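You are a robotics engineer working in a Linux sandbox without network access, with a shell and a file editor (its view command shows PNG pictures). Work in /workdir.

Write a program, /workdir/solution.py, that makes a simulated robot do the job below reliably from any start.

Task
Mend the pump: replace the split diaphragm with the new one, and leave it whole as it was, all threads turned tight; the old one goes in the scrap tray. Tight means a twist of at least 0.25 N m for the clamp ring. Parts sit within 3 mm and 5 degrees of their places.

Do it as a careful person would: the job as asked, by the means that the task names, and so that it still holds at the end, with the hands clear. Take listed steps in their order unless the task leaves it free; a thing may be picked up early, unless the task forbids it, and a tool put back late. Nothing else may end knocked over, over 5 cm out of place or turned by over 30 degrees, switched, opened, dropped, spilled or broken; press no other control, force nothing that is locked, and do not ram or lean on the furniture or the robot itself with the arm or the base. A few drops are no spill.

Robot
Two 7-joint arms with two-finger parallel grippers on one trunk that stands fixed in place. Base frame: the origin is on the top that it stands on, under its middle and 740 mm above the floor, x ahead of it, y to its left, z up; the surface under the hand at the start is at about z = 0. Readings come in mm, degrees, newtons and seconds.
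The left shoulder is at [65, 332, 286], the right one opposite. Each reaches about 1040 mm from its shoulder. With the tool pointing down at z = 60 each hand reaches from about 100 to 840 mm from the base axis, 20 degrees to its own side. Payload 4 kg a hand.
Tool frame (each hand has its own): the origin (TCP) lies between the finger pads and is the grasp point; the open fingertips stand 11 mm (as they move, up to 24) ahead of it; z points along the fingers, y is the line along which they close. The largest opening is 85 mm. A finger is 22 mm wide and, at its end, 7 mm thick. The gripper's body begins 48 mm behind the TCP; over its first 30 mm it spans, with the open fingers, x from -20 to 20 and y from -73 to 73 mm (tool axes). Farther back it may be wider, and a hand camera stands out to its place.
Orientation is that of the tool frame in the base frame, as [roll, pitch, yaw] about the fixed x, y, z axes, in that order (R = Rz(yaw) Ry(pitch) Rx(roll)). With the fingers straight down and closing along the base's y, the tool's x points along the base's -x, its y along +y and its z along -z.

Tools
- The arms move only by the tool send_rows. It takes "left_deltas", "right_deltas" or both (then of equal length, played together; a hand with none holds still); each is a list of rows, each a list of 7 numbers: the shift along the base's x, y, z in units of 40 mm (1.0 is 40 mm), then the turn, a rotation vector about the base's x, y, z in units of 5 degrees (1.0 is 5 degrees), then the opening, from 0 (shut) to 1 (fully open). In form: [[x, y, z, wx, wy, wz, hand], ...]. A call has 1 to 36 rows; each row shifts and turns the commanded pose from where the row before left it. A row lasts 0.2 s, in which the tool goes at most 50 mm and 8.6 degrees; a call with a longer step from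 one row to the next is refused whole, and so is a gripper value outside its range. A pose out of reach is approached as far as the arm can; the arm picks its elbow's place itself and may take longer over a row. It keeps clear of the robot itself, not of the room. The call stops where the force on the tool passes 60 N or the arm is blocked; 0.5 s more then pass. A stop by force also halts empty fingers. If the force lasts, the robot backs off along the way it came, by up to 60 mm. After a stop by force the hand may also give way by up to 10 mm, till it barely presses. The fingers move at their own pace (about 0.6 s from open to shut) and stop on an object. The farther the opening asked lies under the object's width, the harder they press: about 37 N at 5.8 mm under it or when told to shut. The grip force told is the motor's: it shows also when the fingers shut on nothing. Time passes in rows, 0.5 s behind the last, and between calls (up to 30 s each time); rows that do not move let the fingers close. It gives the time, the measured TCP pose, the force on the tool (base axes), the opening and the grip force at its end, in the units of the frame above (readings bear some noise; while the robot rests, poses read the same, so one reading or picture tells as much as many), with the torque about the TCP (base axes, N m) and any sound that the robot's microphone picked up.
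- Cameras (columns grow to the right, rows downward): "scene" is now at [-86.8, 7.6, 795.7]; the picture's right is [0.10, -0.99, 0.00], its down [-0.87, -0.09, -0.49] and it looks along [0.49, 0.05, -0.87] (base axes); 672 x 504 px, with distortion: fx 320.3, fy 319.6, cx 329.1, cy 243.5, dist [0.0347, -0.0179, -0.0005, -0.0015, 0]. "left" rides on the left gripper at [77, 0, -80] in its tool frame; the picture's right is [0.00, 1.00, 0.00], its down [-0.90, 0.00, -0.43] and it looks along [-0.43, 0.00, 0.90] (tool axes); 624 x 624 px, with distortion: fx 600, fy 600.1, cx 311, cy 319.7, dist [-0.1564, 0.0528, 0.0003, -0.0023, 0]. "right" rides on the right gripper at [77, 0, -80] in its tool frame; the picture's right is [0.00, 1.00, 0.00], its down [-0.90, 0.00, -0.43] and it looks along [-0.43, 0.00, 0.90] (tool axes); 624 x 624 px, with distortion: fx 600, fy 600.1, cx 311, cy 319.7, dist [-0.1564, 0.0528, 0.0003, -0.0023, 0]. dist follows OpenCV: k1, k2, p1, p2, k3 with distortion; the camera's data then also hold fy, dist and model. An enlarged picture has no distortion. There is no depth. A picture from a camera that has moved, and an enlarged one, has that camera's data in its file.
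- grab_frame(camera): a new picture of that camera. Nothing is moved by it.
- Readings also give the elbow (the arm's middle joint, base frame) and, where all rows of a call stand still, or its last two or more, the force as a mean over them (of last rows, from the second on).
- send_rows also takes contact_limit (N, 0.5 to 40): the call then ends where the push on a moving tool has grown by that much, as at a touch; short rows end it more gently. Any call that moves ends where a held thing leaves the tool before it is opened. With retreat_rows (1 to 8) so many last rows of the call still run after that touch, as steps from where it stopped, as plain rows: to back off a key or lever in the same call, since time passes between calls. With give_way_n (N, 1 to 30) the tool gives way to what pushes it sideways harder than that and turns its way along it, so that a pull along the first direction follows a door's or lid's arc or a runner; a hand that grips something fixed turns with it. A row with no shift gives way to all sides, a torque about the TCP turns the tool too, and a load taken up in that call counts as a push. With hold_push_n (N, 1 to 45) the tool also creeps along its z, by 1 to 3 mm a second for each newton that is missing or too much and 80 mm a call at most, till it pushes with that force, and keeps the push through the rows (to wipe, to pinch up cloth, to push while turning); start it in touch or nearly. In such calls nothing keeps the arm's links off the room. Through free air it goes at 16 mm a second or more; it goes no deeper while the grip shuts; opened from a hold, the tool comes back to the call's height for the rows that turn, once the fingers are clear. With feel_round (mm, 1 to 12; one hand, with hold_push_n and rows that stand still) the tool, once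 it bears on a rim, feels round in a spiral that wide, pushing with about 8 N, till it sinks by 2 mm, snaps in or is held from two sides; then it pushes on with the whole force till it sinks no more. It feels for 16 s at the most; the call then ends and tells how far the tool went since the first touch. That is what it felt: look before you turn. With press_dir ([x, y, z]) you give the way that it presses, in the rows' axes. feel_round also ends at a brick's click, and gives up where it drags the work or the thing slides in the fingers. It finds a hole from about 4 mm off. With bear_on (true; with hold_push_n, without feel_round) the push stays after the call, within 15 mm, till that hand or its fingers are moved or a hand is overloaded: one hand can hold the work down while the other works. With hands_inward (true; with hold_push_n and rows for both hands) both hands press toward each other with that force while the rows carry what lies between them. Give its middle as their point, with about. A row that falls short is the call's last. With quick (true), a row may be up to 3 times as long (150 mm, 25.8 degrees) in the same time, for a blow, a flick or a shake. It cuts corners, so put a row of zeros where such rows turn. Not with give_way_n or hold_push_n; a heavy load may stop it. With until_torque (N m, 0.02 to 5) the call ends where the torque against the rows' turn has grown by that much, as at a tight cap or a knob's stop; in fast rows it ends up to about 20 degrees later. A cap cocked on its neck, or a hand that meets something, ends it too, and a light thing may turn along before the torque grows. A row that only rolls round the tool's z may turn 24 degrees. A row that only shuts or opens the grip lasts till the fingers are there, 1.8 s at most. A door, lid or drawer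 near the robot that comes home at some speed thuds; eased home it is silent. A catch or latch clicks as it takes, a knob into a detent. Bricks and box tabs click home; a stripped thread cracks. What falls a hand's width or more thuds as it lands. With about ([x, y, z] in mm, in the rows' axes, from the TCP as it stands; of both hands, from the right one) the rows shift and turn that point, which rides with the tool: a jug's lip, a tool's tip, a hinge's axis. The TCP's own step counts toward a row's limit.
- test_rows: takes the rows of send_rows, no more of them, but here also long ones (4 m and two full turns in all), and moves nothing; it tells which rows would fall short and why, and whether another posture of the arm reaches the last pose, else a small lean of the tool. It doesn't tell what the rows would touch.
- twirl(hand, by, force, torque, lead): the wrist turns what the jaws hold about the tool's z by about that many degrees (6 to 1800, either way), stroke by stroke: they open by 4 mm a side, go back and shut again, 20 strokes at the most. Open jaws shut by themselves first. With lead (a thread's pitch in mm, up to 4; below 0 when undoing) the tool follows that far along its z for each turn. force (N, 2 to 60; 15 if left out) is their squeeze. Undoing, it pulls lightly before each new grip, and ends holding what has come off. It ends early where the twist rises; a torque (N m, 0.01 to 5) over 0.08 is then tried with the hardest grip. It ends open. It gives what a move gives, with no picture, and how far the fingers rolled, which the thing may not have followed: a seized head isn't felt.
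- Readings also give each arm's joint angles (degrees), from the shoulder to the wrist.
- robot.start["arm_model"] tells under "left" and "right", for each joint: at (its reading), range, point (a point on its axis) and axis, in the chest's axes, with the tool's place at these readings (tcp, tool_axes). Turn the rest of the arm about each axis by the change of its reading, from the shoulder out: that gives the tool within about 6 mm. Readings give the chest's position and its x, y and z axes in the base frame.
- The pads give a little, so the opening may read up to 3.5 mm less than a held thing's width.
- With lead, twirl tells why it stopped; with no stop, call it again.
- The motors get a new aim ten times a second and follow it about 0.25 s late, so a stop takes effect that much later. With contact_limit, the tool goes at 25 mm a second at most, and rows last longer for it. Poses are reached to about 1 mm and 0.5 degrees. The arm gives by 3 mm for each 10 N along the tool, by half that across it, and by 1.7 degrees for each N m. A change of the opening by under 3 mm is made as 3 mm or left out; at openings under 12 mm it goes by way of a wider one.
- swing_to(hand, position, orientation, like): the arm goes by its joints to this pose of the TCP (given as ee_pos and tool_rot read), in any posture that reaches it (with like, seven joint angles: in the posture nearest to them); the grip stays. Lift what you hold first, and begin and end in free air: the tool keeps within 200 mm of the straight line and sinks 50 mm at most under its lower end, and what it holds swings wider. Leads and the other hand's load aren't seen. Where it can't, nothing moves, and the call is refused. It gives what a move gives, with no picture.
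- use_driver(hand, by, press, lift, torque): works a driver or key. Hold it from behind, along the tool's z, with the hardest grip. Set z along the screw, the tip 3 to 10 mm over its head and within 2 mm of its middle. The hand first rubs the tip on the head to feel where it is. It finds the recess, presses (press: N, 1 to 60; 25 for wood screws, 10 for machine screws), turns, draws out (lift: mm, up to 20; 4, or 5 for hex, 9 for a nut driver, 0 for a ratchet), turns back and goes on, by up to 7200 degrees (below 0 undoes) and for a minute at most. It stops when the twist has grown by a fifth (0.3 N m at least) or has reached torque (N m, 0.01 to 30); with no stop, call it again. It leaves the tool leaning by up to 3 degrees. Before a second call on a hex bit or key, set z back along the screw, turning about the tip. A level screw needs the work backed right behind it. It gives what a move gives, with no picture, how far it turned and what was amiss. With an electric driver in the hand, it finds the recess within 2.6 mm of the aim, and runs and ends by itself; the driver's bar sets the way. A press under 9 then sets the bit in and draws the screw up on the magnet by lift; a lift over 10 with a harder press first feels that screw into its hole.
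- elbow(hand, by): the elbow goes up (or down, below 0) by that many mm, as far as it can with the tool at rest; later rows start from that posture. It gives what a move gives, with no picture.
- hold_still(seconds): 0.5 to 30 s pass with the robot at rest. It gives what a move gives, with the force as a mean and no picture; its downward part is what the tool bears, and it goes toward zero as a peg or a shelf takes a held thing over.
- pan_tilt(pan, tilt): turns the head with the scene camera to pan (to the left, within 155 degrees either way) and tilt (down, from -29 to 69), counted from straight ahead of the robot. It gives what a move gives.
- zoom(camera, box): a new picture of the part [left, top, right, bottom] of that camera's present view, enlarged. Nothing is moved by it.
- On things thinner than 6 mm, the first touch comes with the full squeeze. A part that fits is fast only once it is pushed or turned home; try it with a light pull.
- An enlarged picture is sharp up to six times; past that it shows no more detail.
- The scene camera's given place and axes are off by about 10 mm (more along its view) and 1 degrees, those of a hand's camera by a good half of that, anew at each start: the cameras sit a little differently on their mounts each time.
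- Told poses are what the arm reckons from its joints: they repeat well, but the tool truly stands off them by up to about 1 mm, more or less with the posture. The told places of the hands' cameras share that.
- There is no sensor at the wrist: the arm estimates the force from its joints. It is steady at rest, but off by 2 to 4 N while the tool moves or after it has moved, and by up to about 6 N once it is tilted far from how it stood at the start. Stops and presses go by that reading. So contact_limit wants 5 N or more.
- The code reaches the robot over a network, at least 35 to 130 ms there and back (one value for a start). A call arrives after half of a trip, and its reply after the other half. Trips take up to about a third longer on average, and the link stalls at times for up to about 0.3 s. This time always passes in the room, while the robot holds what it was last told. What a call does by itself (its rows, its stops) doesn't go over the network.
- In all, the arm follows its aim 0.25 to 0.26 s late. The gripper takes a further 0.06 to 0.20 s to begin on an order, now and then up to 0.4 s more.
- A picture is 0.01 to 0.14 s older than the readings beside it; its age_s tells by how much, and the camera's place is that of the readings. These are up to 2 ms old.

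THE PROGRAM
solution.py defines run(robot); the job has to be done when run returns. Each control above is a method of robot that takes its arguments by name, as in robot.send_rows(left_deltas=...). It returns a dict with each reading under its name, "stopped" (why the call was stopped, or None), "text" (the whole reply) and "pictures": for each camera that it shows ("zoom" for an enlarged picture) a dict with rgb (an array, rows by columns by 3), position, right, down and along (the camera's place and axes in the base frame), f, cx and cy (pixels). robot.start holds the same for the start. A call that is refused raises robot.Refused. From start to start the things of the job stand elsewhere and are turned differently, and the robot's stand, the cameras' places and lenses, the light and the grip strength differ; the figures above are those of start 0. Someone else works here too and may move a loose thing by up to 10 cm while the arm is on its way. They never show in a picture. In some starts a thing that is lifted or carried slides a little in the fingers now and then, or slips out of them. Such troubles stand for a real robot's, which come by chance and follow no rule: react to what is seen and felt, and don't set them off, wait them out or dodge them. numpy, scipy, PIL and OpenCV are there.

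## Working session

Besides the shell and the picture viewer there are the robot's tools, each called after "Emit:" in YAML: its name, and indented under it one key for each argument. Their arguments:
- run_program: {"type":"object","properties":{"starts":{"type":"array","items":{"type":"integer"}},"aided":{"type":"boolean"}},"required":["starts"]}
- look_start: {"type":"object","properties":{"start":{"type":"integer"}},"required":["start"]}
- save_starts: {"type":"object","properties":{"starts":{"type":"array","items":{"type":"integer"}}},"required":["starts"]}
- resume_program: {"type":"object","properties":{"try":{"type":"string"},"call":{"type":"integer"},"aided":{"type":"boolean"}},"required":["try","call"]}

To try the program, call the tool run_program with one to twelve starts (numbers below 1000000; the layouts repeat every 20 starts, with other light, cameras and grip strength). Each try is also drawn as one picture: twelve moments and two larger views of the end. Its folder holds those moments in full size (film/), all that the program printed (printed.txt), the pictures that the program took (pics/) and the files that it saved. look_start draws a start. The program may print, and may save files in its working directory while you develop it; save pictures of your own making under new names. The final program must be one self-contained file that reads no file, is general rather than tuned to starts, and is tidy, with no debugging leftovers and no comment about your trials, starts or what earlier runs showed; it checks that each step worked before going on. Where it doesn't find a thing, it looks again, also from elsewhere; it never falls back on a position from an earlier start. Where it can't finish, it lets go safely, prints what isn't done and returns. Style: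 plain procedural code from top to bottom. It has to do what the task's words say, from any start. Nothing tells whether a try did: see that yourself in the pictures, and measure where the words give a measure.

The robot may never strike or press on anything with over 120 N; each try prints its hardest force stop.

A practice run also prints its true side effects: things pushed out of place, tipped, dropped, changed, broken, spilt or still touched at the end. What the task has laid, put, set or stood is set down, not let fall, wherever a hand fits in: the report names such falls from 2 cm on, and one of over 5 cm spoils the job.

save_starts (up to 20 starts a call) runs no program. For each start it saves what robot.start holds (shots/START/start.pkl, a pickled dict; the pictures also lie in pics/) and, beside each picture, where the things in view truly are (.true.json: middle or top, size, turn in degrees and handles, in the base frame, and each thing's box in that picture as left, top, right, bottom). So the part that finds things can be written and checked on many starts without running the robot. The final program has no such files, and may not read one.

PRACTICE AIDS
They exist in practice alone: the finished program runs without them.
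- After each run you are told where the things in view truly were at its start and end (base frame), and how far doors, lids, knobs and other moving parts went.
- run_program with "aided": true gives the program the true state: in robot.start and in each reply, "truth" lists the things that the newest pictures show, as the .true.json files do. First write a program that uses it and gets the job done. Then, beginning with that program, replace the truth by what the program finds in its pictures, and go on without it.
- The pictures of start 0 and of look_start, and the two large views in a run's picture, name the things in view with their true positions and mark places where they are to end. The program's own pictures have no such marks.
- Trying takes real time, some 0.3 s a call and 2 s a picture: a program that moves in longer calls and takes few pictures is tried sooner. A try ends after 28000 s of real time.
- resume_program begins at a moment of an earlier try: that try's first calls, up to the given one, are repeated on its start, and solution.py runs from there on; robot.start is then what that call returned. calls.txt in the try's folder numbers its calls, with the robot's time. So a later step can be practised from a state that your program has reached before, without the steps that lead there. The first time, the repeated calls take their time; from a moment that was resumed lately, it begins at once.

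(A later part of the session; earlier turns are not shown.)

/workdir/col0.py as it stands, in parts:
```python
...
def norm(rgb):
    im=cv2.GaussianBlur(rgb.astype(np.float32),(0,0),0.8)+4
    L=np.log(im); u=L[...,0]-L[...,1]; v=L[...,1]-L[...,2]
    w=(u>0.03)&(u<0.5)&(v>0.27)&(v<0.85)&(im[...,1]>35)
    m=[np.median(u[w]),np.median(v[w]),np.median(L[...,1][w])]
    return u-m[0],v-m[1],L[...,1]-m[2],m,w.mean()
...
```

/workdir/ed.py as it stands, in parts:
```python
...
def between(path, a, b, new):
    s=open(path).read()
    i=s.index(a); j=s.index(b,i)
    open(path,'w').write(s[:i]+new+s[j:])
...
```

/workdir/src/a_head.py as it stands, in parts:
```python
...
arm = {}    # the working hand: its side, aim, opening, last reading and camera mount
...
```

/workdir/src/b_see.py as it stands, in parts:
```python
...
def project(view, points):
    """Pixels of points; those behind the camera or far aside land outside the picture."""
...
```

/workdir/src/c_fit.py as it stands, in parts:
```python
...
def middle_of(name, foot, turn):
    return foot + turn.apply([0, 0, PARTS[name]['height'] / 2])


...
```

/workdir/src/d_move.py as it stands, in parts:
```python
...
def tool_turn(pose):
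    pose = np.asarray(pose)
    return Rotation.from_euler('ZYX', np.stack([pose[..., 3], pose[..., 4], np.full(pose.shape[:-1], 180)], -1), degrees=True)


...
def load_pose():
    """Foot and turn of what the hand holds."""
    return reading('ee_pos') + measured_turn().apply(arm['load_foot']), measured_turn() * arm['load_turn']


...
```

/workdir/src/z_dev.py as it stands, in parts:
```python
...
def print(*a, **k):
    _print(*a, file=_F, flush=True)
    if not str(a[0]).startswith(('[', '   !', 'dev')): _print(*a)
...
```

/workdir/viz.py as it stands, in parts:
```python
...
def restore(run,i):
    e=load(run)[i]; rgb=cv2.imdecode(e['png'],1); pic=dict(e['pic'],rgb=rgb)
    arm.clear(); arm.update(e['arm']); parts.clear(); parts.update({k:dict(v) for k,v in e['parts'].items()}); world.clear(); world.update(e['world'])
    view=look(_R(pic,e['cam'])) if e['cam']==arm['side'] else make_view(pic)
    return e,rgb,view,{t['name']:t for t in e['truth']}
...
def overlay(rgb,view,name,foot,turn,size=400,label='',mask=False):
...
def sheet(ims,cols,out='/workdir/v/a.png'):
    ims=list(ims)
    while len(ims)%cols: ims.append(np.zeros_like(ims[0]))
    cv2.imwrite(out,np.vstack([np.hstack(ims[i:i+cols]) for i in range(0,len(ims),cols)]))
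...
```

```bash
cd /workdir && cat src/e_survey.py src/z_dev.py; cat rep.sh rep2.sh build.sh; cat viz.py
```

```text
# ---------------------------------------------------------------- getting ready

def map_bench(views):
    """Note the leaflet, the wall behind it, and where the bench is bare."""
    grid = np.stack(np.meshgrid(np.arange(-400, 1100, 10.0), np.arange(-1100, 1100, 10.0), [0.0], indexing='ij'), -1)[:, :, 0]
    bare = ndimage.binary_opening(np.any([sample(view, view['masks']['wood'], grid) for view in views], 0))
    bare = ndimage.binary_closing(bare)
    labels, _ = ndimage.label(bare)
    bare = labels == np.bincount(labels[bare]).argmax()
    world.update(bench=grid[bare], margins=10 * ndimage.distance_transform_edt(bare)[bare], leaflet=find_leaflet(views))
    if world['leaflet'] is not None:
        normals = unit(world['leaflet'][2] + 90 + np.arange(-25, 26, 5))
        reach = (world['bench'][:, :2] @ normals).max(0)
        world['wall'] = (normals, np.maximum(reach, world['leaflet'][:2] @ normals + LEAFLET_DEPTH))


def note_loose_things(views):
    """Note roughly where the tray and the new diaphragm are, from the first view that shows each."""
    for name in (TRAY, NEW):
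        for foot, spin in [found for view in views for found in part_candidates(view, name)][:1]:
            parts[name] = dict(foot=foot, turn=about_z(spin))


def work_places():
    return np.array([world['pump']] * 3 + [part['foot'][:2] for part in parts.values()])


def choose_side():
    """The arm that has the work nearest to the middle of its reach."""
    def strain(side):
        spans = distance(work_places(), SHOULDERS[side])
        return np.sum(np.maximum(abs(spans - 440) - 130, 0) ** 2) + abs(spans[0] - 440)
    return min(SHOULDERS, key=strain)


def park(robot):
    """Draw the arm in, to where it is far from the work and from the wall."""
    outward = 1 if arm['side'] == 'left' else -1
    twist = np.clip(arm['aim'][3] - bearing(arm['aim']), -135, 135)
    poses = np.array([[*(SHOULDERS[arm['side']][:2] + 270 * unit(outward * way)), 390, outward * way + twist, 0]
                      for way in range(-45, 46, 5)])
    apart = distance(poses[:, None], work_places()).min(1)
    room = np.array([hand_room(level_route(arm['aim'], pose, 390)[1:], 85).min() for pose in poses])
    scores = np.minimum(apart, 420) + 5 * np.minimum(room, 60) - 0.05 * distance(poses, arm['aim'])
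    travel(robot, poses[scores.argmax()])
    world['parked'] = np.linspace(SHOULDERS[arm['side']][:2], arm['aim'][:2], 4)


def pump_features(view, place):
    """Pixels of the plate's bolts and of the head's two barb holes, for a pump about there."""
    green = view['masks']['green']
    bolts = np.reshape([pixels.mean(0) for pixels in blobs(ndimage.binary_fill_holes(green) & ~green, 25)
                        if len(pixels) < 900], (-1, 2))
    if len(bolts):
        bolts = bolts[abs(distance(on_level(view, bolts, BOLTS[0, 2]), place) - np.hypot(*BOLTS[0, :2])) < 20]
    head = evidence(view, HEAD, np.r_[place, 130])
    holes = head['mark_pixels'] if head else []
    if len(holes) != 2 or abs(distance(*on_level(view, holes, 146)) - 21) > 4:
        return None
    return dict(view=view, bolts=bolts, holes=holes)


def solve_mount(sights):
    """The camera's mount error and the pump's place and yaw that explain all sights together."""
    first = on_level(sights[-1]['view'], sights[-1]['holes'], 146)
    head_top = PARTS[HEAD]['seat'] + PARTS[HEAD]['height']

    def misfit(values, scale, rings):
        terms = [values[:6] * [0.03, 0.03, 0.03, 0.3, 0.3, 0.3]]
        place = np.r_[values[6:8], 0]
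        bolts = about_z(values[8]).apply(BOLTS) + place
        for sight, ring in zip(sights, rings):
            view = mounted(sight['view'], values[:6])
            middle = on_level(view, sight['holes'], head_top).mean(0)
            terms.append(softened((middle - place)[:2], scale) * (0.3 if ring else 1))
            for bolt in on_level(view, sight['bolts'], BOLTS[0, 2]) if len(sight['bolts']) else []:
                terms.append(softened((bolt - bolts[distance(bolts, bolt).argmin()])[:2], scale))
            if ring:
                gaps = outline_gaps(dict(ring, view=view), RING, place + [0, 0, RING_TIGHT_FOOT], about_z(0))
                terms.append(0.3 * softened(gaps, scale / 2))
        return np.concatenate(terms)

    values = np.r_[np.zeros(6), first.mean(0)[:2], angle_of(first[1] - first[0])]
    for scale in (10, 2):
        values = least_squares(misfit, values, args=(scale, [None] * len(sights)), ftol=1e-5).x
    rings = []
    for sight in sights:
        view = mounted(sight['view'], values[:6])
        foot = np.r_[values[6:8], RING_TIGHT_FOOT]
        ring = evidence(view, RING, foot + [0, 0, 9])
        if ring:
            ring['outline'] = ring['outline'][outline_gaps(ring, RING, foot, about_z(0)) > -1.5]
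        rings.append(ring)
    solution = least_squares(misfit, values, args=(0.5, rings), ftol=1e-6)
    return solution.x, np.median(abs(misfit(solution.x, 5, [None] * len(sights))[6:]))


def measure_pump(robot):
    """Look at the pump from all sides; this also calibrates the hand's camera. Returns the views."""
    way = -1 if arm['aim'][3] > bearing(arm['aim']) else 1
    sights, views = [], []
    for twist, ahead, aside, height in ((-135, -20, 0, 260), (-70, 0, 35, 215), (0, -35, -30, 250), (70, 15, -25, 205),
                                        (135, -25, 30, 240), (90, 0, 0, 175), (-90, 0, 0, 175)):
        heading = bearing(world['pump']) + way * twist
        place = world['pump'] + ahead * unit(heading) + aside * unit(heading + 90)
        travel(robot, np.r_[place, height, heading, 0], least_height=0 if views else 310)
        views.append(look(robot))
        if not sights:
            near = [place for place in pump_candidates(views[-1:]) if distance(place, world['pump']) < 70]
            world['pump'] = near[0] if near else world['pump']
        sight = pump_features(views[-1], world['pump'])
        if sight:
            sights.append(sight)
        elif len(views) > 2 and not sights:
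            return None
    if len(sights) < 4:
        return None
    values, error = solve_mount(sights)
    if error > 0.6:
        return None
    arm['mount'] = values[:6]
    world.update(pump=values[6:8], yaw=values[8])
    return [mounted(view, arm['mount']) for view in views]


def get_ready(robot):
    """Find the pump and what is round it, choose the arm, and measure the pump closely."""
    views = [make_view(robot.start['pictures'][camera]) for camera in ('scene', 'left', 'right')]
    reply = robot.start
    for pan in (None, 0, -45, 45):
        if pan is not None:
            reply = robot.pan_tilt(pan=pan, tilt=60)
            views += [look_around(robot, camera) for camera in ('scene', 'left', 'right')]
        places = pump_candidates(views)
        if not places:
            continue
        world['pump'] = places[0]
        world.pop('parked', None)
        map_bench(views)
        note_loose_things(views)
        side = choose_side()
        take_arm('left' if side == 'right' else 'right', reply)
        untwist_arm(robot)
        park(robot)
        take_arm(side, arm['reply'])
        untwist_arm(robot)
        close_views = measure_pump(robot)
        if close_views:
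            map_bench(views + close_views)
            note_loose_things(views + close_views)
            for name in (OLD, BLOCK, HEAD, RING):
                parts[name] = dict(foot=np.r_[world['pump'], PARTS[name]['seat']], turn=about_z(world['yaw']))
            parts[RING]['foot'][2] = RING_TIGHT_FOOT
            return
        views = []
    raise GiveUp('the pump was not found')




# ======== DEV ========
import pickle as _pk, time as _tm, traceback as _tb
np.set_printoptions(precision=1, suppress=True, linewidth=200)
_SEED = 0; _PDROP = 0.5; _KINDS = ['tip']
_LOG = []; _T = {}; _FITS = []
_F = open('dev.txt', 'w'); _print = print
def print(*a, **k):
    _print(*a, file=_F, flush=True)
    if not str(a[0]).startswith(('[', '   !', 'dev')): _print(*a)
class _Proxy:
    def __init__(s, r): s.r = r; s.start = r.start; s.Refused = r.Refused; s.n = 0; s.calls = 0; s.eat(r.start)
    def eat(s, rep):
        t = rep.get('truth') or []
        t = t if isinstance(t, list) else t['things']
        for o in t: _T[o['name']] = o
        _T['_now'] = [o['name'] for o in t]
        return t
    def __getattr__(s, k):
        def f(**kw):
            try: rep = getattr(s.r, k)(**kw)
            except s.Refused as e: print('   !refused', k, str(e)[:300]); raise
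            s.calls += 1; _T['_call'] = s.calls
            if rep.get('pictures'):
                t = s.eat(rep)
                for c, p in rep['pictures'].items():
                    _LOG.append(dict(cam=c, pic={a: b for a, b in p.items() if a != 'rgb'}, png=cv2.imencode('.png', p['rgb'])[1], truth=t, call=s.calls,
                        stack=[x.name for x in _tb.extract_stack()[-6:-1]], arm={a: (b if a != 'reply' else {x: y for x, y in b.items() if x not in ('pictures', 'arm_model')}) for a, b in arm.items()},
                        parts={a: {x: y for x, y in b.items() if x != 'view'} for a, b in parts.items()}, world={a: b for a, b in world.items() if a not in ('bench', 'margins')}))
            ex = [l[:150] for l in rep['text'].split('\n') if l.startswith(('heard', 'out of', 'row ')) or 'reach' in l]
            if ex: print('   !', s.calls, k, ex)
            if rep.get('stopped') and (not (kw.get('contact_limit') or kw.get('until_torque')) or 'left the' in rep['stopped'] or 'slip' in rep['stopped']): print('   !stop', s.calls, rep['stopped'][:200])
            return rep
        return f
def _cmp(name, foot, turn):
    o = _T.get(name)
    if name not in _T['_now']: return ''
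    per = PARTS[name]['period']
    return f" | err {middle_of(name, foot, turn) - o['centre']} spin {wrap(spin_of(turn) - o['yaw'], per) if per else 0:.1f} T tilt {o['tilt']} z {o['foot_top_z'][0]} yaw {o['yaw']}"
def _wrap(fn, say):
    g = globals()
    if fn not in g: return
    old = g[fn]
    def new(*a, **k):
        r = old(*a, **k)
        try:
            t = say(r, *a, **k)
            if t: print(f"[{_T.get('_call')}|{len(_LOG)-1}] {fn}", t)
        except Exception as e: print('dev', fn, repr(e))
        return r
    g[fn] = new
_wrap('solve_mount', lambda r, s: f"n={len(s)} bolts={[len(x['bolts']) for x in s]} {np.array2string(r[0], precision=2)} err {r[1]:.2f}" + (f" truth {_T[HEAD]['centre']} {_T[HEAD]['yaw']}" if HEAD in _T else ''))
_wrap('park', lambda r, rb: f"{arm['side']} {arm['aim']} j {reading('joint angles')}")
_wrap('untwist_arm', lambda r, rb: f"{arm['side']} {arm['aim']} j {reading('joint angles')}")
_wrap('locate', lambda r, rb, n, *a, **k: f"{n} {parts[n]['foot']} tilt {tilt_of(parts[n]['turn']):.0f} fit {parts[n].get('outline', -1):.2f} m{parts[n].get('marks', -1):.1f}" + _cmp(n, parts[n]['foot'], parts[n]['turn']))
_wrap('grasp', lambda r, rb, n, *a, **k: f"{n} {r} aim {arm['aim']} gap {reading('finger_gap')} {reading('grasp_force')}")
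_wrap('check_load', lambda r, rb, *a, **k: f"{arm['held']} {r} {arm['load_foot']} tilt {tilt_of(load_pose()[1]):.1f} fits {[(round(float(f['outline']), 2), round(float(f['marks']), 1), round(float(tilt_of(f['turn'])), 1)) for f in _FITS[-2:]]} {_FITS[-1]['foot'] - _FITS[-2]['foot']}" + (_cmp(arm['held'], *load_pose()) if arm['held'] else ''))
_wrap('lower', lambda r, rb, *a, **k: f"{arm['held']} {r} foot {load_pose()[0] - np.r_[world['pump'], 0]} F {reading('ft_force')} at {reading('ee_pos')[:2] - arm['aim'][:2]}")
_wrap('turn_ring', lambda r, rb, *a, **k: f"{a[0]:.0f} {(r or '')[:17]} aim {arm['aim'][2:4]} M {reading('moment')[2]} F {reading('ft_force')} j7 {reading('joint angles')[6]}")
_wrap('look_closely', lambda r, rb, n: None if r else f'{n} FAILED')
_wrap('fit_part', lambda r, *a, **k: _FITS.append(r))
_wrap('look_from_all_sides', lambda r, rb, n: f"{n} {r} fits {[(round(float(f['outline']), 2), round(float(f['marks']), 1), round(float(tilt_of(f['turn'])))) for f in _FITS[-6:]]}")
_wrap('set_down', lambda r, rb, p, l: f"{r} pose {p} j {reading('joint angles')} model {joint_angles(p)}")
_wrap('close_on', lambda r, rb, w, *a: None if r and w != 41 else f"{r} {w} gap {arm['gap']} {reading('grasp_force')}")
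_DROP = {}
_pick = pick_up
def pick_up(robot, name):
    ok = _pick(robot, name)
    _DROP.setdefault(('n', name), 0); _DROP['n', name] += 1
    if ok and _DROP.get(name) == _DROP['n', name]:
        rng = _DROP['rng']; kind = rng.choice(_KINDS)
        if kind == 'tip':
            spots = free_spots(); rng.shuffle(spots)
            lean = -rng.uniform(75, 115)
            cands = [np.r_[s[:2], 75, bearing(s) + w, l] for l in (lean, -85, -70) for s in spots for w in rng.permutation([-90, 90, -60, 60, -120, 120])]
            pose = next((p for p in cands if reachable(p) and hand_room(p, 60)[0] > 15), None)
        elif kind == 'pump':
            pose = np.r_[world['pump'] + rng.uniform(10, 75) * unit(rng.uniform(0, 360)), PARTS[name]['entry'] + 14 + PARTS[name]['hold'], bearing(world['pump']) + rng.uniform(-120, 120), 0]
        try: go = pose is not None and travel(robot, pose, 110)
        except GiveUp as e: go = False; print('[dev nodrop]', name, pose, e)
        if go:
            o = arm['opening']; set_opening(robot, arm['gap'] + 14); follow(robot, [arm['aim']] * 4); set_opening(robot, o)
            print('[dev drop]', name, kind, pose, still_held())
            follow(robot, [np.r_[arm['aim'][:2], max(arm['aim'][2], 150), arm['aim'][3], 0]])
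        return arm['held'] is not None
    return ok
_run = run
def run(robot):
    p = _Proxy(robot); t0 = _tm.time()
    rng = _DROP['rng'] = np.random.default_rng(_SEED + int(abs(sum(robot.start['left_ee_pos']) + sum(robot.start['right_ee_pos'])) * 10))
    for n in (RING, HEAD, BLOCK, OLD, NEW):
        if rng.random() < _PDROP: _DROP[n] = 1 if n in (OLD, NEW) else int(rng.integers(1, 3))
    try: _run(p)
    except Exception: print(_tb.format_exc()[-900:])
    finally:
        _pk.dump(_LOG, open('log.pkl', 'wb')); print('calls', p.calls, 'pics', len(_LOG), 'clock', arm.get('reply', {}).get('clock'), 'real', round(_tm.time() - t0))
#!/bin/sh
# short report of what was unusual in runs
for d in "$@"; do echo "== $d"; grep -E '^   !|False|FAILED|Stopped|Trace|Error|dev |^calls|mended' $d/dev.txt | cut -c1-230; done
#!/bin/sh
# from the first drop on: what happened to dropped parts
for d in "$@"; do echo "== $d"; grep -E 'dev drop|^   !|False|FAILED|Stopped|Trace|Error|dev |all_sides|tilt ([1-9][0-9]+) |not clear' $d/dev.txt | sed -E 's/ fits \[.*//; s/; the commanded.*//; s/approached as far as the arm can//' | cut -c1-175; done
#!/bin/sh
# usage: build.sh job_file [dev]
cd /workdir/src && cat a_head.py b_see.py c_fit.py d_move.py e_survey.py "$@" > ../solution.py && python3 -m py_compile ../solution.py && wc -l ../solution.py
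import pickle, sys
exec(open('/workdir/src/a_head.py').read())
for _f in ('b_see','c_fit','d_move','e_survey','f_job'): exec(open(f'/workdir/src/{_f}.py').read())
np.set_printoptions(precision=1, suppress=True, linewidth=200)
_cache={}
def load(run):
    if run not in _cache: _cache[run]=pickle.load(open(f'/workdir/runs/{run}/log.pkl','rb'))
    return _cache[run]
class _R:
    def __init__(s,pic,cam): s.pic=pic; s.cam=cam
    def grab_frame(s,camera): return {'pictures':{camera:s.pic}}
def restore(run,i):
    e=load(run)[i]; rgb=cv2.imdecode(e['png'],1); pic=dict(e['pic'],rgb=rgb)
    arm.clear(); arm.update(e['arm']); parts.clear(); parts.update({k:dict(v) for k,v in e['parts'].items()}); world.clear(); world.update(e['world'])
    view=look(_R(pic,e['cam'])) if e['cam']==arm['side'] else make_view(pic)
    return e,rgb,view,{t['name']:t for t in e['truth']}
def bright(rgb):
    im=rgb[:,:,::-1].copy(); return np.clip(im*(150/np.percentile(im,70)),0,255).astype(np.uint8)
def overlay(rgb,view,name,foot,turn,size=400,label='',mask=False):
    im=bright(rgb)
    if mask: im[view['masks'][name]]=(im[view['masks'][name]]*0.4+np.array([0,150,0])).astype(np.uint8)
    mid=middle_of(name,foot,turn); seen=evidence(view,name,mid)
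    c,_=cv2.findContours(view['fingers'].astype(np.uint8),cv2.RETR_LIST,cv2.CHAIN_APPROX_NONE); cv2.drawContours(im,c,-1,(255,255,0),1)
    if seen:
        g=outline_gaps(seen,name,foot,turn)
        px=project(view,view['centre']+100*np.c_[seen['outline'],np.ones(len(g))]@view['axes'].T)
        for q,d in zip(px,g): cv2.circle(im,(int(round(q[0])),int(round(q[1]))),1,(0,255,0) if abs(d)<0.6+PARTS[name]['radius']/60 else (255,0,255),-1)
        for q in seen['mark_pixels']: cv2.circle(im,(int(round(q[0])),int(round(q[1]))),2,(0,255,255),-1)
    for s in solids(name):
        for q in project(view,turn.apply(s)+foot): cv2.circle(im,(int(round(q[0])),int(round(q[1]))),0,(255,255,255),-1)
    h=int(min(311,max(60,1.7*PARTS[name]['radius']*600/np.linalg.norm(mid-view['centre']))))
    c=np.clip(project(view,mid).astype(int),h,623-h); im=cv2.resize(im[c[1]-h:c[1]+h,c[0]-h:c[0]+h],(size,size),interpolation=cv2.INTER_CUBIC)
    cv2.putText(im,label,(4,14),0,0.45,(0,0,255),1); return im
def sheet(ims,cols,out='/workdir/v/a.png'):
    ims=list(ims)
    while len(ims)%cols: ims.append(np.zeros_like(ims[0]))
    cv2.imwrite(out,np.vstack([np.hstack(ims[i:i+cols]) for i in range(0,len(ims),cols)]))
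def tfoot(t): return np.r_[t['centre'][:2],t['foot_top_z'][0]]
```

```bash
cd /workdir && ./rep2.sh runs/020_start{30,39,28,32,37} | cut -c1-190 | head -120
```

```text
== runs/020_start30
   ! 90 send_rows ["left hand out of reach, : row 33 (row 33: the arm would meet the robot's body; short by 0.0 mm and 7.0 degrees)"]
[dev nodrop] split diaphragm [  70.  -160.    75.     0.6  -83.5] the arm was stopped on its way: fell short
   ! 91 send_rows ["left hand out of reach, : row 7 (row 7: the arm would meet the robot's body; short by 8.0 mm and 0.0 degrees)"]
[91|13] look_closely scrap tray FAILED
   ! 92 send_rows ["left hand out of reach, : row 1 (row 1: the arm would meet the robot's body; short by 13.0 mm and 0.0 degrees)"]
   ! 93 send_rows ["left hand out of reach, : row 1 (row 1: the arm would meet the robot's body; short by 22.0 mm and 0.0 degrees)"]
   ! 95 send_rows ["left hand out of reach, : row 1 (row 1: the arm would meet the robot's body; short by 22.0 mm and 0.0 degrees)"]
   ! 96 send_rows ["left hand out of reach, : row 1 (row 1: the arm would meet the robot's body; short by 22.0 mm and 0.0 degrees)"]
   ! 97 send_rows ["left hand out of reach, : row 1 (row 1: the arm would meet the robot's body; short by 22.0 mm and 0.0 degrees)"]
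   ! 99 send_rows ["left hand out of reach, : row 1 (row 1: the arm would meet the robot's body; short by 22.0 mm and 0.0 degrees)"]
   ! 100 send_rows ["left hand out of reach, : row 1 (row 1: the arm would meet the robot's body; short by 22.0 mm and 0.0 degrees)"]
   ! 101 send_rows ["left hand out of reach, : row 1 (row 1: the arm would meet the robot's body; short by 22.0 mm and 0.0 degrees)"]
   ! 102 send_rows ["left hand out of reach, : row 1 (row 1: the arm would meet the robot's body; short by 22.0 mm and 0.0 degrees)"]
   ! 103 send_rows ["left hand out of reach, : row 1 (row 1: the arm would meet the robot's body; short by 22.0 mm and 0.0 degrees)"]
   ! 104 send_rows ["left hand out of reach, : row 1 (row 1: the arm would meet the robot's body; short by 22.0 mm and 0.0 degrees)"]
   ! 105 send_rows ["left hand out of reach, : row 1 (row 1: the arm would meet the robot's body; short by 22.0 mm and 0.0 degrees)"]
   ! 106 send_rows ["left hand out of reach, : row 1 (row 1: the arm would meet the robot's body; short by 22.0 mm and 0.0 degrees)"]
   ! 107 send_rows ["left hand out of reach, : row 1 (row 1: the arm would meet the robot's body; short by 22.0 mm and 0.0 degrees)"]
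Stopped: the scrap tray was not found. Not done: lay the split diaphragm in the scrap tray; put in the new diaphragm; put in the valve block; put in the pump head; put in the 
[108|15] lower split diaphragm False foot [-115.6 -155.2  169.1] F [ 1.  -1.1 -1. ] at [-0.3 -0.5]
== runs/020_start39
[dev drop] clamp ring tip [120.  110.   75.  202.9 -70. ] False
Stopped: the clamp ring was not found. Not done: take off the clamp ring; take off the pump head; take off the valve block; lay the split diaphragm in the scrap tray; put in t
== runs/020_start28
   ! 78 send_rows ['heard: thud']
   !stop 78 stopped in row 11 (left hand): the held thing left the tool
[78|11] set_down False pose [360.1 -30.2  33.2 -50.8   0.2] j [59.5 28.9 14.2 93.5 -8.  58.7  8. ] model [-50.8  42.4   0.  101.6  -0.   36.2  -0. ]
[89|16] look_from_all_sides valve block True
[89|16] locate valve block [332.5 -27.8  22.9] tilt 180 fit 0.99 m0.0 | err [-0.5 -0.7 -0.6] spin -14.6 T tilt 180 z 0.0 yaw 145.0
   ! 96 send_rows ["left hand out of reach, : row 29 (row 29: the arm would meet the robot's body; short by 0.0 mm and 3.0 degrees)"]
[dev nodrop] split diaphragm [  20.  -160.    75.    -5.2  -78.3] the arm was stopped on its way: fell short
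   ! 97 send_rows ["left hand out of reach, : row 12 (row 12: the arm would meet the robot's body; short by 17.0 mm and 1.0 degrees)"]
[97|17] look_closely scrap tray FAILED
   ! 98 send_rows ["left hand out of reach, : row 5 (row 5: the arm would meet the robot's body; short by 22.0 mm and 3.0 degrees)"]
   ! 99 send_rows ["left hand out of reach, : row 3 (row 3: the arm would meet the robot's body; short by 19.0 mm and 3.0 degrees)"]
   ! 101 send_rows ["left hand out of reach, : row 3 (row 3: the arm would meet the robot's body; short by 21.0 mm and 3.0 degrees)"]
   ! 102 send_rows ["left hand out of reach, : row 3 (row 3: the arm would meet the robot's body; short by 13.0 mm and 5.0 degrees)"]
   ! 103 send_rows ["left hand out of reach, : row 3 (row 3: the arm would meet the robot's body; short by 15.0 mm and 0.0 degrees)"]
   ! 105 send_rows ["left hand out of reach, : row 3 (row 3: the arm would meet the robot's body; short by 28.0 mm and 1.0 degrees)"]
   ! 106 send_rows ["left hand out of reach, : row 3 (row 3: the arm would meet the robot's body; short by 26.0 mm and 1.0 degrees)"]
   ! 107 send_rows ["left hand out of reach, : row 3 (row 3: the arm would meet the robot's body; short by 28.0 mm and 2.0 degrees)"]
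   ! 108 send_rows ["left hand out of reach, : row 3 (row 3: the arm would meet the robot's body; short by 14.0 mm and 4.0 degrees)"]
   ! 109 send_rows ["left hand out of reach, : row 3 (row 3: the arm would meet the robot's body; short by 4.0 mm and 6.0 degrees)"]
   ! 110 send_rows ["left hand out of reach, : row 3 (row 3: the arm would meet the robot's body; short by 17.0 mm and 1.0 degrees)"]
   ! 111 send_rows ["left hand out of reach, : row 8 (row 8: the arm would meet the robot's body; short by 14.0 mm and 1.0 degrees)"]
   ! 112 send_rows ["left hand out of reach, : row 1 (row 1: the arm would meet the robot's body; short by 30.0 mm and 0.0 degrees)"]
Stopped: the scrap tray was not found. Not done: lay the split diaphragm in the scrap tray; put in the new diaphragm; put in the valve block; put in the pump head; put in the 
[113|19] lower split diaphragm False foot [-177.7  -18.1  231.9] F [ 3.9 -1.  -0.4] at [0.1 0.4]
   ! 114 send_rows ["left hand out of reach, : row 17 (row 17: the arm would meet the robot's body; short by 27.0 mm and 0.0 degrees)"]
   ! 115 send_rows ["left hand out of reach, : row 3 (row 3: the arm would meet the robot's body; short by 23.0 mm and 1.0 degrees)"]
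   ! 116 send_rows ["left hand out of reach, : row 20 (row 20: the arm would meet the robot's body; short by 7.0 mm and 1.0 degrees)"]
== runs/020_start32
   ! 93 send_rows ["right hand out of reach, : row 29 (row 29: the arm would meet the robot's body; short by 0.0 mm and 3.0 degrees)"]
[dev nodrop] split diaphragm [-60.  210.   75.   13.  -81.7] the arm was stopped on its way: fell short
   ! 94 send_rows ['right hand out of reach, : row 11 (row 11: the arm would meet the other arm; short by 0.0 mm and 5.0 degrees)']
[94|13] look_closely scrap tray FAILED
   ! 95 send_rows ['right hand out of reach, : row 8 (row 8: the arm would meet the other arm; short by 19.0 mm and 0.0 degrees)']
   ! 97 send_rows ['right hand out of reach, : row 1 (row 1: the arm would meet the other arm; short by 27.0 mm and 0.0 degrees)']
[97|14] look_closely scrap tray FAILED
   ! 99 send_rows ['right hand out of reach, : row 1 (row 1: the arm would meet the other arm; short by 27.0 mm and 0.0 degrees)']
[99|15] look_closely scrap tray FAILED
   ! 101 send_rows ['right hand out of reach, : row 1 (row 1: the arm would meet the other arm; short by 27.0 mm and 0.0 degrees)']
   ! 102 send_rows ['right hand out of reach, : row 1 (row 1: the arm would meet the other arm; short by 27.0 mm and 0.0 degrees)']
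   ! 103 send_rows ['right hand out of reach, : row 1 (row 1: the arm would meet the other arm; short by 27.0 mm and 0.0 degrees)']
Stopped: the scrap tray was not found. Not done: lay the split diaphragm in the scrap tray; put in the new diaphragm; put in the valve block; put in the pump head; put in the 
[132|29] lower split diaphragm False foot [ 290.7 -509.6  214.4] F [-1.1  0.4  1.2] at [0.3 0.3]
== runs/020_start37
   ! 91 send_rows ["left hand out of reach, : row 29 (row 29: the arm would meet the robot's body; short by 0.0 mm and 6.0 degrees)", 'heard: thud']
   !stop 91 stopped in row 30 (left hand): the held thing left the tool
   ! 92 send_rows ['heard: thud, thud']
   ! 93 send_rows ["left hand out of reach, : row 1 (row 1: the arm would meet the robot's body; short by 34.0 mm and 0.0 degrees)"]
   ! 94 send_rows ["left hand out of reach, : row 1 (row 1: the arm would meet the robot's body; short by 37.0 mm and 0.0 degrees)"]
   ! 96 send_rows ["left hand out of reach, : row 1 (row 1: the arm would meet the robot's body; short by 36.0 mm and 0.0 degrees)"]
[96|14] look_closely split diaphragm FAILED
   ! 97 send_rows ["left hand out of reach, : row 1 (row 1: the arm would meet the robot's body; short by 37.0 mm and 0.0 degrees)"]
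   ! 99 send_rows ["left hand out of reach, : row 1 (row 1: the arm would meet the robot's body; short by 36.0 mm and 0.0 degrees)"]
[99|15] look_closely split diaphragm FAILED
   ! 100 send_rows ["left hand out of reach, : row 1 (row 1: the arm would meet the robot's body; short by 37.0 mm and 0.0 degrees)"]
   ! 102 send_rows ["left hand out of reach, : row 1 (row 1: the arm would meet the robot's body; short by 37.0 mm and 0.0 degrees)"]
   ! 103 send_rows ["left hand out of reach, : row 1 (row 1: the arm would meet the robot's body; short by 37.0 mm and 0.0 degrees)"]
   ! 105 send_rows ["left hand out of reach, : row 1 (row 1: the arm would meet the robot's body; short by 37.0 mm and 0.0 degrees)"]
   ! 106 send_rows ["left hand out of reach, : row 1 (row 1: the arm would meet the robot's body; short by 37.0 mm and 0.0 degrees)"]
   ! 107 send_rows ["left hand out of reach, : row 1 (row 1: the arm would meet the robot's body; short by 37.0 mm and 0.0 degrees)"]
   ! 108 send_rows ["left hand out of reach, : row 1 (row 1: the arm would meet the robot's body; short by 39.0 mm and 0.0 degrees)"]
   ! 109 send_rows ["left hand out of reach, : row 1 (row 1: the arm would meet the robot's body; short by 37.0 mm and 0.0 degrees)"]
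   ! 110 send_rows ["left hand out of reach, : row 1 (row 1: the arm would meet the robot's body; short by 37.0 mm and 0.0 degrees)"]
   ! 111 send_rows ["left hand out of reach, : row 1 (row 1: the arm would meet the robot's body; short by 37.0 mm and 0.0 degrees)"]
Stopped: the split diaphragm was not found. Not done: lay the split diaphragm in the scrap tray; put in the new diaphragm; put in the valve block; put in the pump head; put in
   ! 113 send_rows ["left hand out of reach, : row 1 (row 1: the arm would meet the robot's body; short by 17.0 mm and 0.0 degrees)"]
   ! 114 send_rows ["left hand out of reach, : row 1 (row 1: the arm would meet the robot's body; short by 31.0 mm and 0.0 degrees)"]
```

```bash
cd /workdir && cp solution.py solution_dev_backup.py && cat > solution.py <<'EOF'
import time
def run(robot):
    for rows in ([[0.2,0,0,0,0,0,1]]*3, [[-1,0,0,0,0,0,1]]*14, [[1,0,0,0,0,0,1]]*30, [[0,0.5,0,0,0,0,1]]*30, [[-8,0,0,0,0,0,1]], [[0,0,0,0,0,1.5,1]]*36,[[0,0,0,0,0,-1.5,1]]*36):
        t=time.time()
        try:
            r=robot.test_rows(right_deltas=rows)
            print({k:(v if k!='pictures' else list(v)) for k,v in r.items() if k not in('truth',)}, round(time.time()-t,2))
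        except robot.Refused as e: print('refused',e)
EOF
grep -n -B12 -A8 'lower new diaphragm False' runs/020_start26/dev.txt | cut -c1-220 | head -40
```

```text
40-[143|25] grasp new diaphragm True aim [658.7 477.3  32.   16.9   0. ] gap 9.6 30.1
41-[146|26] check_load new diaphragm False [ 0.1  1.3 31.7] tilt 0.6 fits [(0.57, 0.0, 0.6), (0.7, 0.0, 40.9)] [  0.3  -0.9 -22.9] | err [-0.4 -1.1 -0.4] spin 0.0 T tilt 0 z 114.0 yaw 129.0
42-[148|26] lower new diaphragm True foot [180.9 -19.3   2.4] F [-0.4 -1.1  0.8] at [ 0.3 -0.7]
43-[150|26] set_down True pose [659.7 491.2  31.8  14.9   0.2] j [-21.7  54.9 -15.1  61.7  13.6  65.2  -7.8] model [15.  57.3  0.  66.   0.  57.  -0.1]
44-[153|27] locate new diaphragm [659.6 489.9   0. ] tilt 0 fit 1.00 m0.0 | err [-1.4 -1.1  0. ] spin 0.0 T tilt 0 z 0.0 yaw 120.0
45-[156|27] grasp new diaphragm True aim [659.6 489.9  32.   12.3   0. ] gap 9.9 29.7
46-[159|28] check_load new diaphragm False [ 0.5  0.8 31.9] tilt 0.5 fits [(0.6, 0.0, 0.5), (0.73, 0.0, 35.7)] [ -2.8  -1.8 -26.5] | err [-1.  -1.1  0.1] spin 0.0 T tilt 0 z 114.0 yaw 132.0
47-[161|28] lower new diaphragm True foot [180.9 -18.8   0. ] F [ 1.3 -1.2  2. ] at [ 0.5 -0.2]
48-[163|28] set_down True pose [659.5 490.7  32.   14.9   0.3] j [-21.2  55.1 -13.9  61.4  12.5  65.4  -6.8] model [14.9 57.3  0.  65.9  0.  57.2 -0.1]
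49-[166|29] locate new diaphragm [660.4 489.7   0. ] tilt 0 fit 1.00 m0.0 | err [-1.6 -1.3  0. ] spin 0.0 T tilt 0 z 0.0 yaw 123.0
50-[169|29] grasp new diaphragm True aim [660.4 489.7  32.   19.8   0. ] gap 9.6 30.0
51-[172|30] check_load new diaphragm True [-1.8  1.2 56.1] tilt 36.3 fits [(0.59, 0.0, 0.3), (0.82, 0.0, 36.3)] [ -1.8  -1.2 -24.2] | err [ -7.9  -4.4 -26.2] spin 0.0 T tilt 0 z 114.0 yaw 127.0
52:[174|30] lower new diaphragm False foot [180.6 -18.2  -7. ] F [ 2.  -0.8  1.1] at [ 0.3 -0.4]
53-[175|30] set_down False pose [650.7 520.7  48.1 104.9  32. ] j [-34.7  61.3  -5.6  55.  -26.4  75.5 -63.5] model [ 32.6  63.5   0.   57.8 -32.   72.4  58.7]
54:[178|30] lower new diaphragm False foot [ -58.9 -139.4   -6.4] F [-0.6 -1.7  1.8] at [ 0.5 -0.2]
55-[179|30] set_down False pose [432.6 340.5  48.1 -68.9  32. ] j [  1.1  43.9 -26.3 103.3  42.8  69.7  16.8] model [-18.7  44.8   0.  105.9  29.8  55.  -27.3]
56:[181|30] lower new diaphragm False foot [ -48.5 -208.9   -7.2] F [ 1.5 -0.5  1. ] at [ 0.3 -0.6]
57-[182|30] set_down False pose [461.3 306.7  48.1  10.   32. ] j [ -9.4  51.8 -16.3  79.7   5.3  81.2 -16.6] model [ 0.3 53.6  0.  82.2 -5.3 75.9  6.9]
58:[184|30] lower new diaphragm False foot [   1.  -248.3   -6.7] F [ 0.  -0.6  1.8] at [0. 0.]
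59-[185|30] set_down False pose [505.5 279.3  48.1  35.2  32. ] j [-11.8  53.5 -14.2  75.   -6.3  79.4 -31.9] model [  4.2  55.4   0.   77.6 -16.4  75.7  22.9]
60:[187|30] lower new diaphragm False foot [  70.7 -248.4   -7. ] F [-0.1 -0.4  1.5] at [ 0.  -0.7]
61-[188|30] set_down False pose [553.6 291.8  48.1  81.6  32. ] j [-19.5  47.9 -10.1  87.2 -25.9  60.1 -53.5] model [ 13.4  50.8   0.   89.5 -35.3  58.3  44.3]
62:[190|30] lower new diaphragm False foot [ -98.8 -248.3   -6.6] F [-0.3 -1.4  1.2] at [ 0.5 -0.6]
63-[191|30] set_down False pose [386.  291.5  48.1  77.1  32. ] j [-28.5  35.9 -13.9 118.  -27.2  46.6 -38.7] model [ 18.5  40.3   0.  120.2 -39.8  45.   23.8]
64:[193|30] lower new diaphragm False foot [180.5 -16.2  -3.3] F [-0.3 -1.   1.2] at [ 0.5 -0.1]
65-[194|30] set_down False pose [652.4 514.3  56.  104.9  22.4] j [-27.5  56.7   1.2  58.6 -23.9  71.7 -67.6] model [ 28.   59.    0.   61.7 -23.9  66.6  65.9]
66:[196|30] lower new diaphragm False foot [ -59.5 -136.8   -3.4] F [-0.4 -1.5  0.5] at [ 0.3 -0.6]
67-[197|30] set_down False pose [416.2 395.2  56.   96.1  22.4] j [-31.6  31.4  -4.9 115.6 -26.3  44.7 -47.9] model [ 28.1  36.2   0.  118.3 -33.9  39.4  39.1]
68:[199|30] lower new diaphragm False foot [ -49.  -206.4   -3.3] F [ 0.8 -2.   1.5] at [ 0.4 -0.2]
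69-[200|30] set_down False pose [431.1 325.4  56.   85.   22.4] j [-21.5  32.3  -7.1 113.8 -24.5  45.  -50.3] model [ 16.4  36.7   0.  116.7 -33.4  40.1  40.3]
70:[202|30] lower new diaphragm False foot [   1.3 -246.9   -3.4] F [ 1.2 -0.3  1.5] at [ 0.2 -0.5]
71-[203|30] set_down False pose [483.3 285.3  56.   80.2  22.4] j [-14.7  36.8  -7.9 104.  -22.4  48.9 -55.8] model [  9.   40.5   0.  106.6 -30.8  44.8  46.8]
72:[205|30] lower new diaphragm False foot [  71.5 -246.6   -2.9] F [-1.7  0.1 -0.2] at [ 0.6 -0.3]
73-[206|30] set_down False pose [552.6 285.3  56.   81.6  22.4] j [-12.1  42.8  -6.5  90.1 -21.1  55.3 -60.8] model [  7.9  46.    0.   92.8 -27.9  51.4  54.1]
74:[208|30] lower new diaphragm False foot [ -98.9 -246.6   -3.2] F [-0.6 -0.6  0.9] at [-0.1 -0.4]
75-[209|30] set_down False pose [384.6 285.1  56.   77.1  22.4] j [-19.6  29.2 -11.  121.4 -23.6  41.1 -47.8] model [ 11.1  34.2   0.  124.1 -35.6  36.7  34.4]
76:[211|30] lower new diaphragm False foot [179.7 -15.3  -0.5] F [-0.3 -1.4  0.9] at [ 0.2 -0.6]
77-[212|30] set_down False pose [654.3 507.3  62.4 104.9  12.8] j [-20.7  53.8   5.2  60.6 -18.   68.9 -73.8] model [ 22.9  55.9   0.   64.1 -14.3  62.5  75. ]
78:[214|30] lower new diaphragm False foot [ -59.5 -135.8   -0. ] F [-0.2  0.3  1.5] at [ 0.4 -1.2]
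79-[215|30] set_down False pose [417.  388.   62.4  96.1  12.8] j [-19.7  26.9   0.2 117.7 -19.4  40.3 -60.7] model [ 19.8  31.9   0.  120.8 -23.5  32.6  55.8]
```

Emit:
run_program:
  starts: [0]
  aided: true

```text
start 0: the program ran to its end; ended at 0 s after 7 calls; force stops 0; side effects: none; picture: runs/021_start0/film.png
truly, at the start (base frame, mm): new diaphragm middle [320.0, -156.0, 10.0], turned -177.0 degrees; pump head middle [320.0, 100.0, 123.0], turned -90.0 degrees; clamp ring middle [320.0, 100.0, 101.0], turned -90.0 degrees; scrap tray inside top [350.0, 370.0, 4.0], turned -90.0 degrees; pump leaflet middle [517.0, 11.0, 133.0], turned -106.0 degrees; scrap tray middle [350.0, 370.0, 13.0], turned -90.0 degrees
truly, at the end (base frame, mm): new diaphragm middle [320.0, -156.0, 10.0], turned -177.0 degrees; pump head middle [320.0, 100.0, 123.0], turned -90.0 degrees; clamp ring middle [320.0, 100.0, 101.0], turned -90.0 degrees; scrap tray inside top [350.0, 370.0, 4.0], turned -90.0 degrees; pump leaflet middle [517.0, 11.0, 133.0], turned -106.0 degrees; scrap tray middle [350.0, 370.0, 13.0], turned -90.0 degrees
ch': '', 'pictures': []} 0.11
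{'stopped': None, 'text': "right hand would fall short: row 9, 10, 11, 12, 13, 14 (row 9: the arm would meet the robot's body; short by 22.0 mm and 0.0 degrees; no clear posture reaches the last pose from here; it does with the tool turned by [-15.0, 0.0, 0.0] degrees about the base axes)", 'right hand would fall short': "row 9, 10, 11, 12, 13, 14 (row 9: the arm would meet the robot's body; short by 22.0 mm and 0.0 degrees; no clear posture reaches the last pose from here; it does with the tool turned by [-15.0, 0.0, 0.0] degrees about the base axes)", 'pictures': []} 0.24
{'stopped': None, 'text': 'right hand would fall short: row 7, 8, 9, 10, 11, 12, 13, 14, 15, 16, 17, 18, 19, 20, 21, 22, 23, 24, 25, 26, 27, 28, 29, 30 (row 7: joint 4 at its end (1 is at the shoulder); short by 23.0 mm and 0.0 degrees; no clear posture reaches the last pose from here)', 'right hand would fall short': 'row 7, 8, 9, 10, 11, 12, 13, 14, 15, 16, 17, 18, 19, 20, 21, 22, 23, 24, 25, 26, 27, 28, 29, 30 (row 7: joint 4 at its end (1 is at the shoulder); short by 23.0 mm and 0.0 degrees; no clear posture reaches the last pose from here)', 'pictures': []} 0.24
{'stopped': None, 'text': 'right hand would fall short: row 13, 14, 15, 16, 17, 18, 19, 20, 21, 22, 23, 24, 25, 26, 27, 28, 29, 30 (row 13: joint 4 at its end (1 is at the shoulder); short by 8.0 mm and 0.0 degrees; no clear posture reaches the last pose from here)', 'right hand would fall short': 'row 13, 14, 15, 16, 17, 18, 19, 20, 21, 22, 23, 24, 25, 26, 27, 28, 29, 30 (row 13: joint 4 at its end (1 is at the shoulder); short by 8.0 mm and 0.0 degrees; no clear posture reaches the last pose from here)', 'pictures': []} 0.23
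{'stopped': None, 'text': 'every row is in reach', 'every row is in reach': '', 'pictures': []} 0.08
{'stopped': None, 'text': 'right hand would fall short: row 14, 15, 16, 17, 18, 19, 20, 21, 22, 23, 24, 25, 26, 27, 28, 29, 30, 31, 32, 33, 34, 35, 36 (row 14: joint 6, 7 at its end (1 is at the shoulder); short by 1.0 mm and 7.0 degrees; another posture of the arm reaches the last pose)', 'right hand would fall short': 'row 14, 15, 16, 17, 18, 19, 20, 21, 22, 23, 24, 25, 26, 27, 28, 29, 30, 31, 32, 33, 34, 35, 36 (row 14: joint 6, 7 at its end (1 is at the shoulder); short by 1.0 mm and 7.0 degrees; another posture of the arm reaches the last pose)', 'pictures': []} 0.21
{'stopped': None, 'text': 'every row is in reach', 'every row is in reach': '', 'pictures': []} 0.09
```

```bash
cd /workdir && cat > t12.py <<'EOF'
from viz import *
ims=[]
for spec in sys.argv[1:]:
    run,i=spec.split(':'); e,rgb,view,T=restore(run,int(i))
    name=arm['held']; foot,turn=load_pose()
    ims.append(overlay(rgb,view,name,foot,turn,420,spec))
    ims.append(overlay(rgb,view,name,foot,turn,420,spec,mask=True))
    mid=middle_of(name,foot,turn); c=project(view,mid).astype(int)
    ims.append(cv2.resize(rgb[:,:,::-1],(420,420)))
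sheet(ims,3)
EOF
python3 t12.py 020_start26:26 020_start26:30
```

```text
(no output)
```

View /workdir/v/a.png

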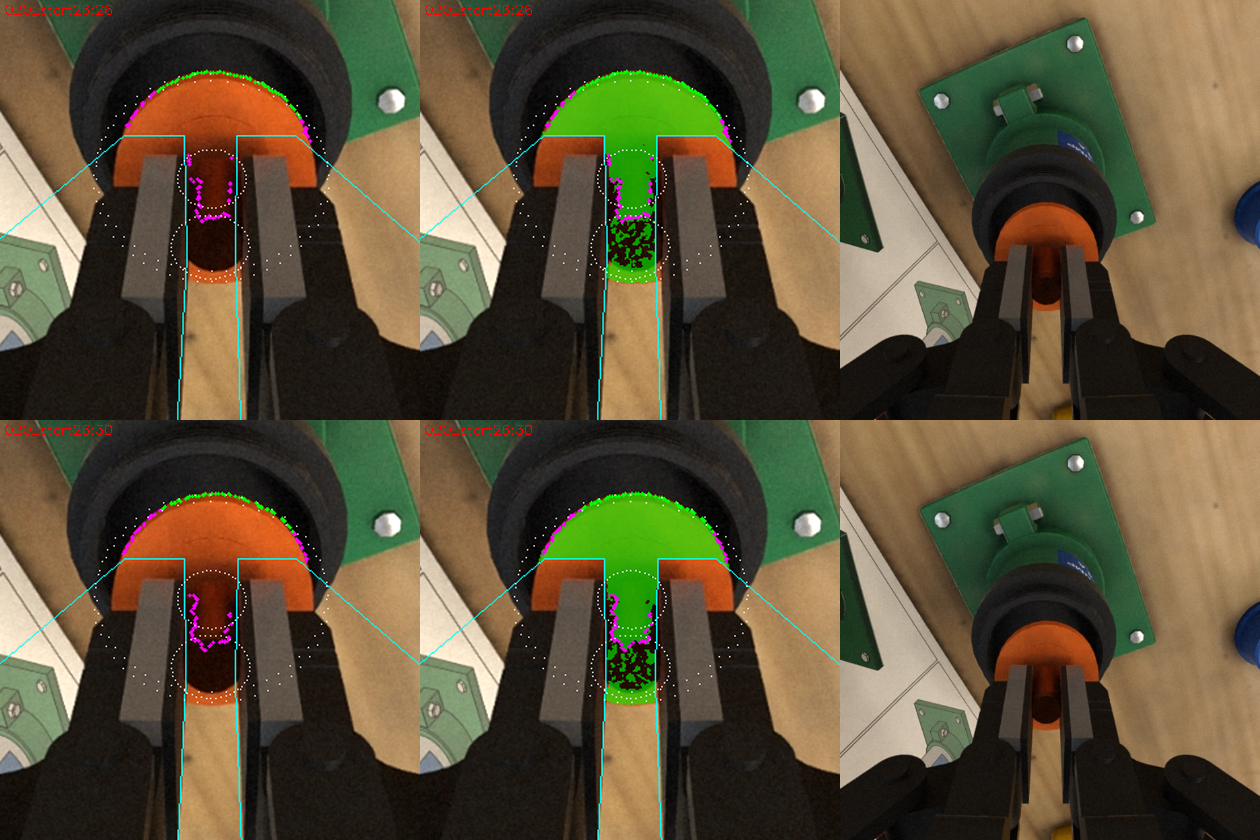

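```bash
cd /workdir && cat ed.py && cp -r src src_v2 && python3 - <<'EOF'
from ed import *
# --- rows shared by follow and the reach test
between(D, "def follow(robot, corners", "        stopped = arm['reply']['stopped']\n", '''def rows_through(poses):
    """The rows that lead from the first pose, where the hand is, through the others."""
    turns = [arm['turn']] + list(tool_turn(poses[1:]))
    rows = [[*(poses[k + 1, :3] - poses[k, :3]) / 40, *(turns[k + 1] * turns[k].inv()).as_rotvec(degrees=True) / 5,
             arm['opening'] / 85] for k in range(len(poses) - 1)]
    return {arm['side'] + '_deltas': np.array(rows).tolist()}


def follow(robot, corners, step=40, turn_step=8, **options):
    """Go through the poses in straight lines. Returns why the arm stopped early, or None."""
    path = [arm['aim']]
    if (arm['turn'].inv() * tool_turn(arm['aim'])).magnitude() > np.radians(0.4):
        path.append(arm['aim'])
    for corner in corners:
        change = corner - path[-1]
        count = max(1, np.linalg.norm(change[:3]) / step, np.linalg.norm(change[3:]) / turn_step)
        path += list(np.linspace(path[-1], corner, int(np.ceil(count)) + 1)[1:])
    for first in range(0, len(path) - 1, 36):
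        stretch = np.round(path[first:first + 37], 1)  # the robot rounds each row's pose like this
        arm['reply'] = robot.send_rows(**rows_through(stretch), **options)
''')
EOF
sed -n '/^def follow/,/^def untwist/p' src/d_move.py; grep -n "travel(" src/*.py
```

```text
def sub(path, old, new):
    s=open(path).read()
    assert s.count(old)==1, (path, old[:60], s.count(old))
    open(path,'w').write(s.replace(old,new))
def between(path, a, b, new):
    s=open(path).read()
    i=s.index(a); j=s.index(b,i)
    open(path,'w').write(s[:i]+new+s[j:])
A,B,C,D,E,F,Z=[f'/workdir/src/{n}.py' for n in ('a_head','b_see','c_fit','d_move','e_survey','f_job','z_dev')]
def follow(robot, corners, step=40, turn_step=8, **options):
    """Go through the poses in straight lines. Returns why the arm stopped early, or None."""
    path = [arm['aim']]
    if (arm['turn'].inv() * tool_turn(arm['aim'])).magnitude() > np.radians(0.4):
        path.append(arm['aim'])
    for corner in corners:
        change = corner - path[-1]
        count = max(1, np.linalg.norm(change[:3]) / step, np.linalg.norm(change[3:]) / turn_step)
        path += list(np.linspace(path[-1], corner, int(np.ceil(count)) + 1)[1:])
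    for first in range(0, len(path) - 1, 36):
        stretch = np.round(path[first:first + 37], 1)  # the robot rounds each row's pose like this
        arm['reply'] = robot.send_rows(**rows_through(stretch), **options)
        stopped = arm['reply']['stopped']
        if not stopped and np.linalg.norm(reading('ee_pos') - stretch[-1, :3]) > 15:
            stopped = 'fell short'
        if stopped:
            passed = np.linspace(stretch[:-1], stretch[1:], 40).reshape(-1, 5)
            arm['aim'] = min(passed, key=lambda pose: np.linalg.norm(pose[:3] - reading('ee_pos'))
                             + abs(wrap(pose[3] - angle_of(measured_turn().apply([0, 1, 0])) - 90)))
        else:
            arm['aim'] = stretch[-1]
        arm['turn'] = tool_turn(arm['aim'])
        if stopped:
            if np.linalg.norm(reading('ee_pos') - arm['aim'][:3]) > 4:
                reset_aim(arm['aim'][3])
            return stopped
    return None


def untwist_arm(robot):
src/d_move.py:212:def travel(robot, goal, least_height=0):
src/e_survey.py:45:    travel(robot, poses[scores.argmax()])
src/e_survey.py:106:        travel(robot, np.r_[place, height, heading, 0], least_height=0 if views else 310)
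src/f_job.py:97:        return look(robot) if pose is not None and travel(robot, pose) else None
src/f_job.py:220:        travel(robot, drawn_back(pose, 55))
src/f_job.py:289:    if not travel(robot, raised(pose, 20)):
src/f_job.py:367:    if not travel(robot, over(shape['entry'] + 14)):
src/f_job.py:437:    travel(robot, np.r_[start[:2], max(arm['aim'][2], 180), start[3:]])
src/z_dev.py:80:        try: go = pose is not None and travel(robot, pose, 110)
```

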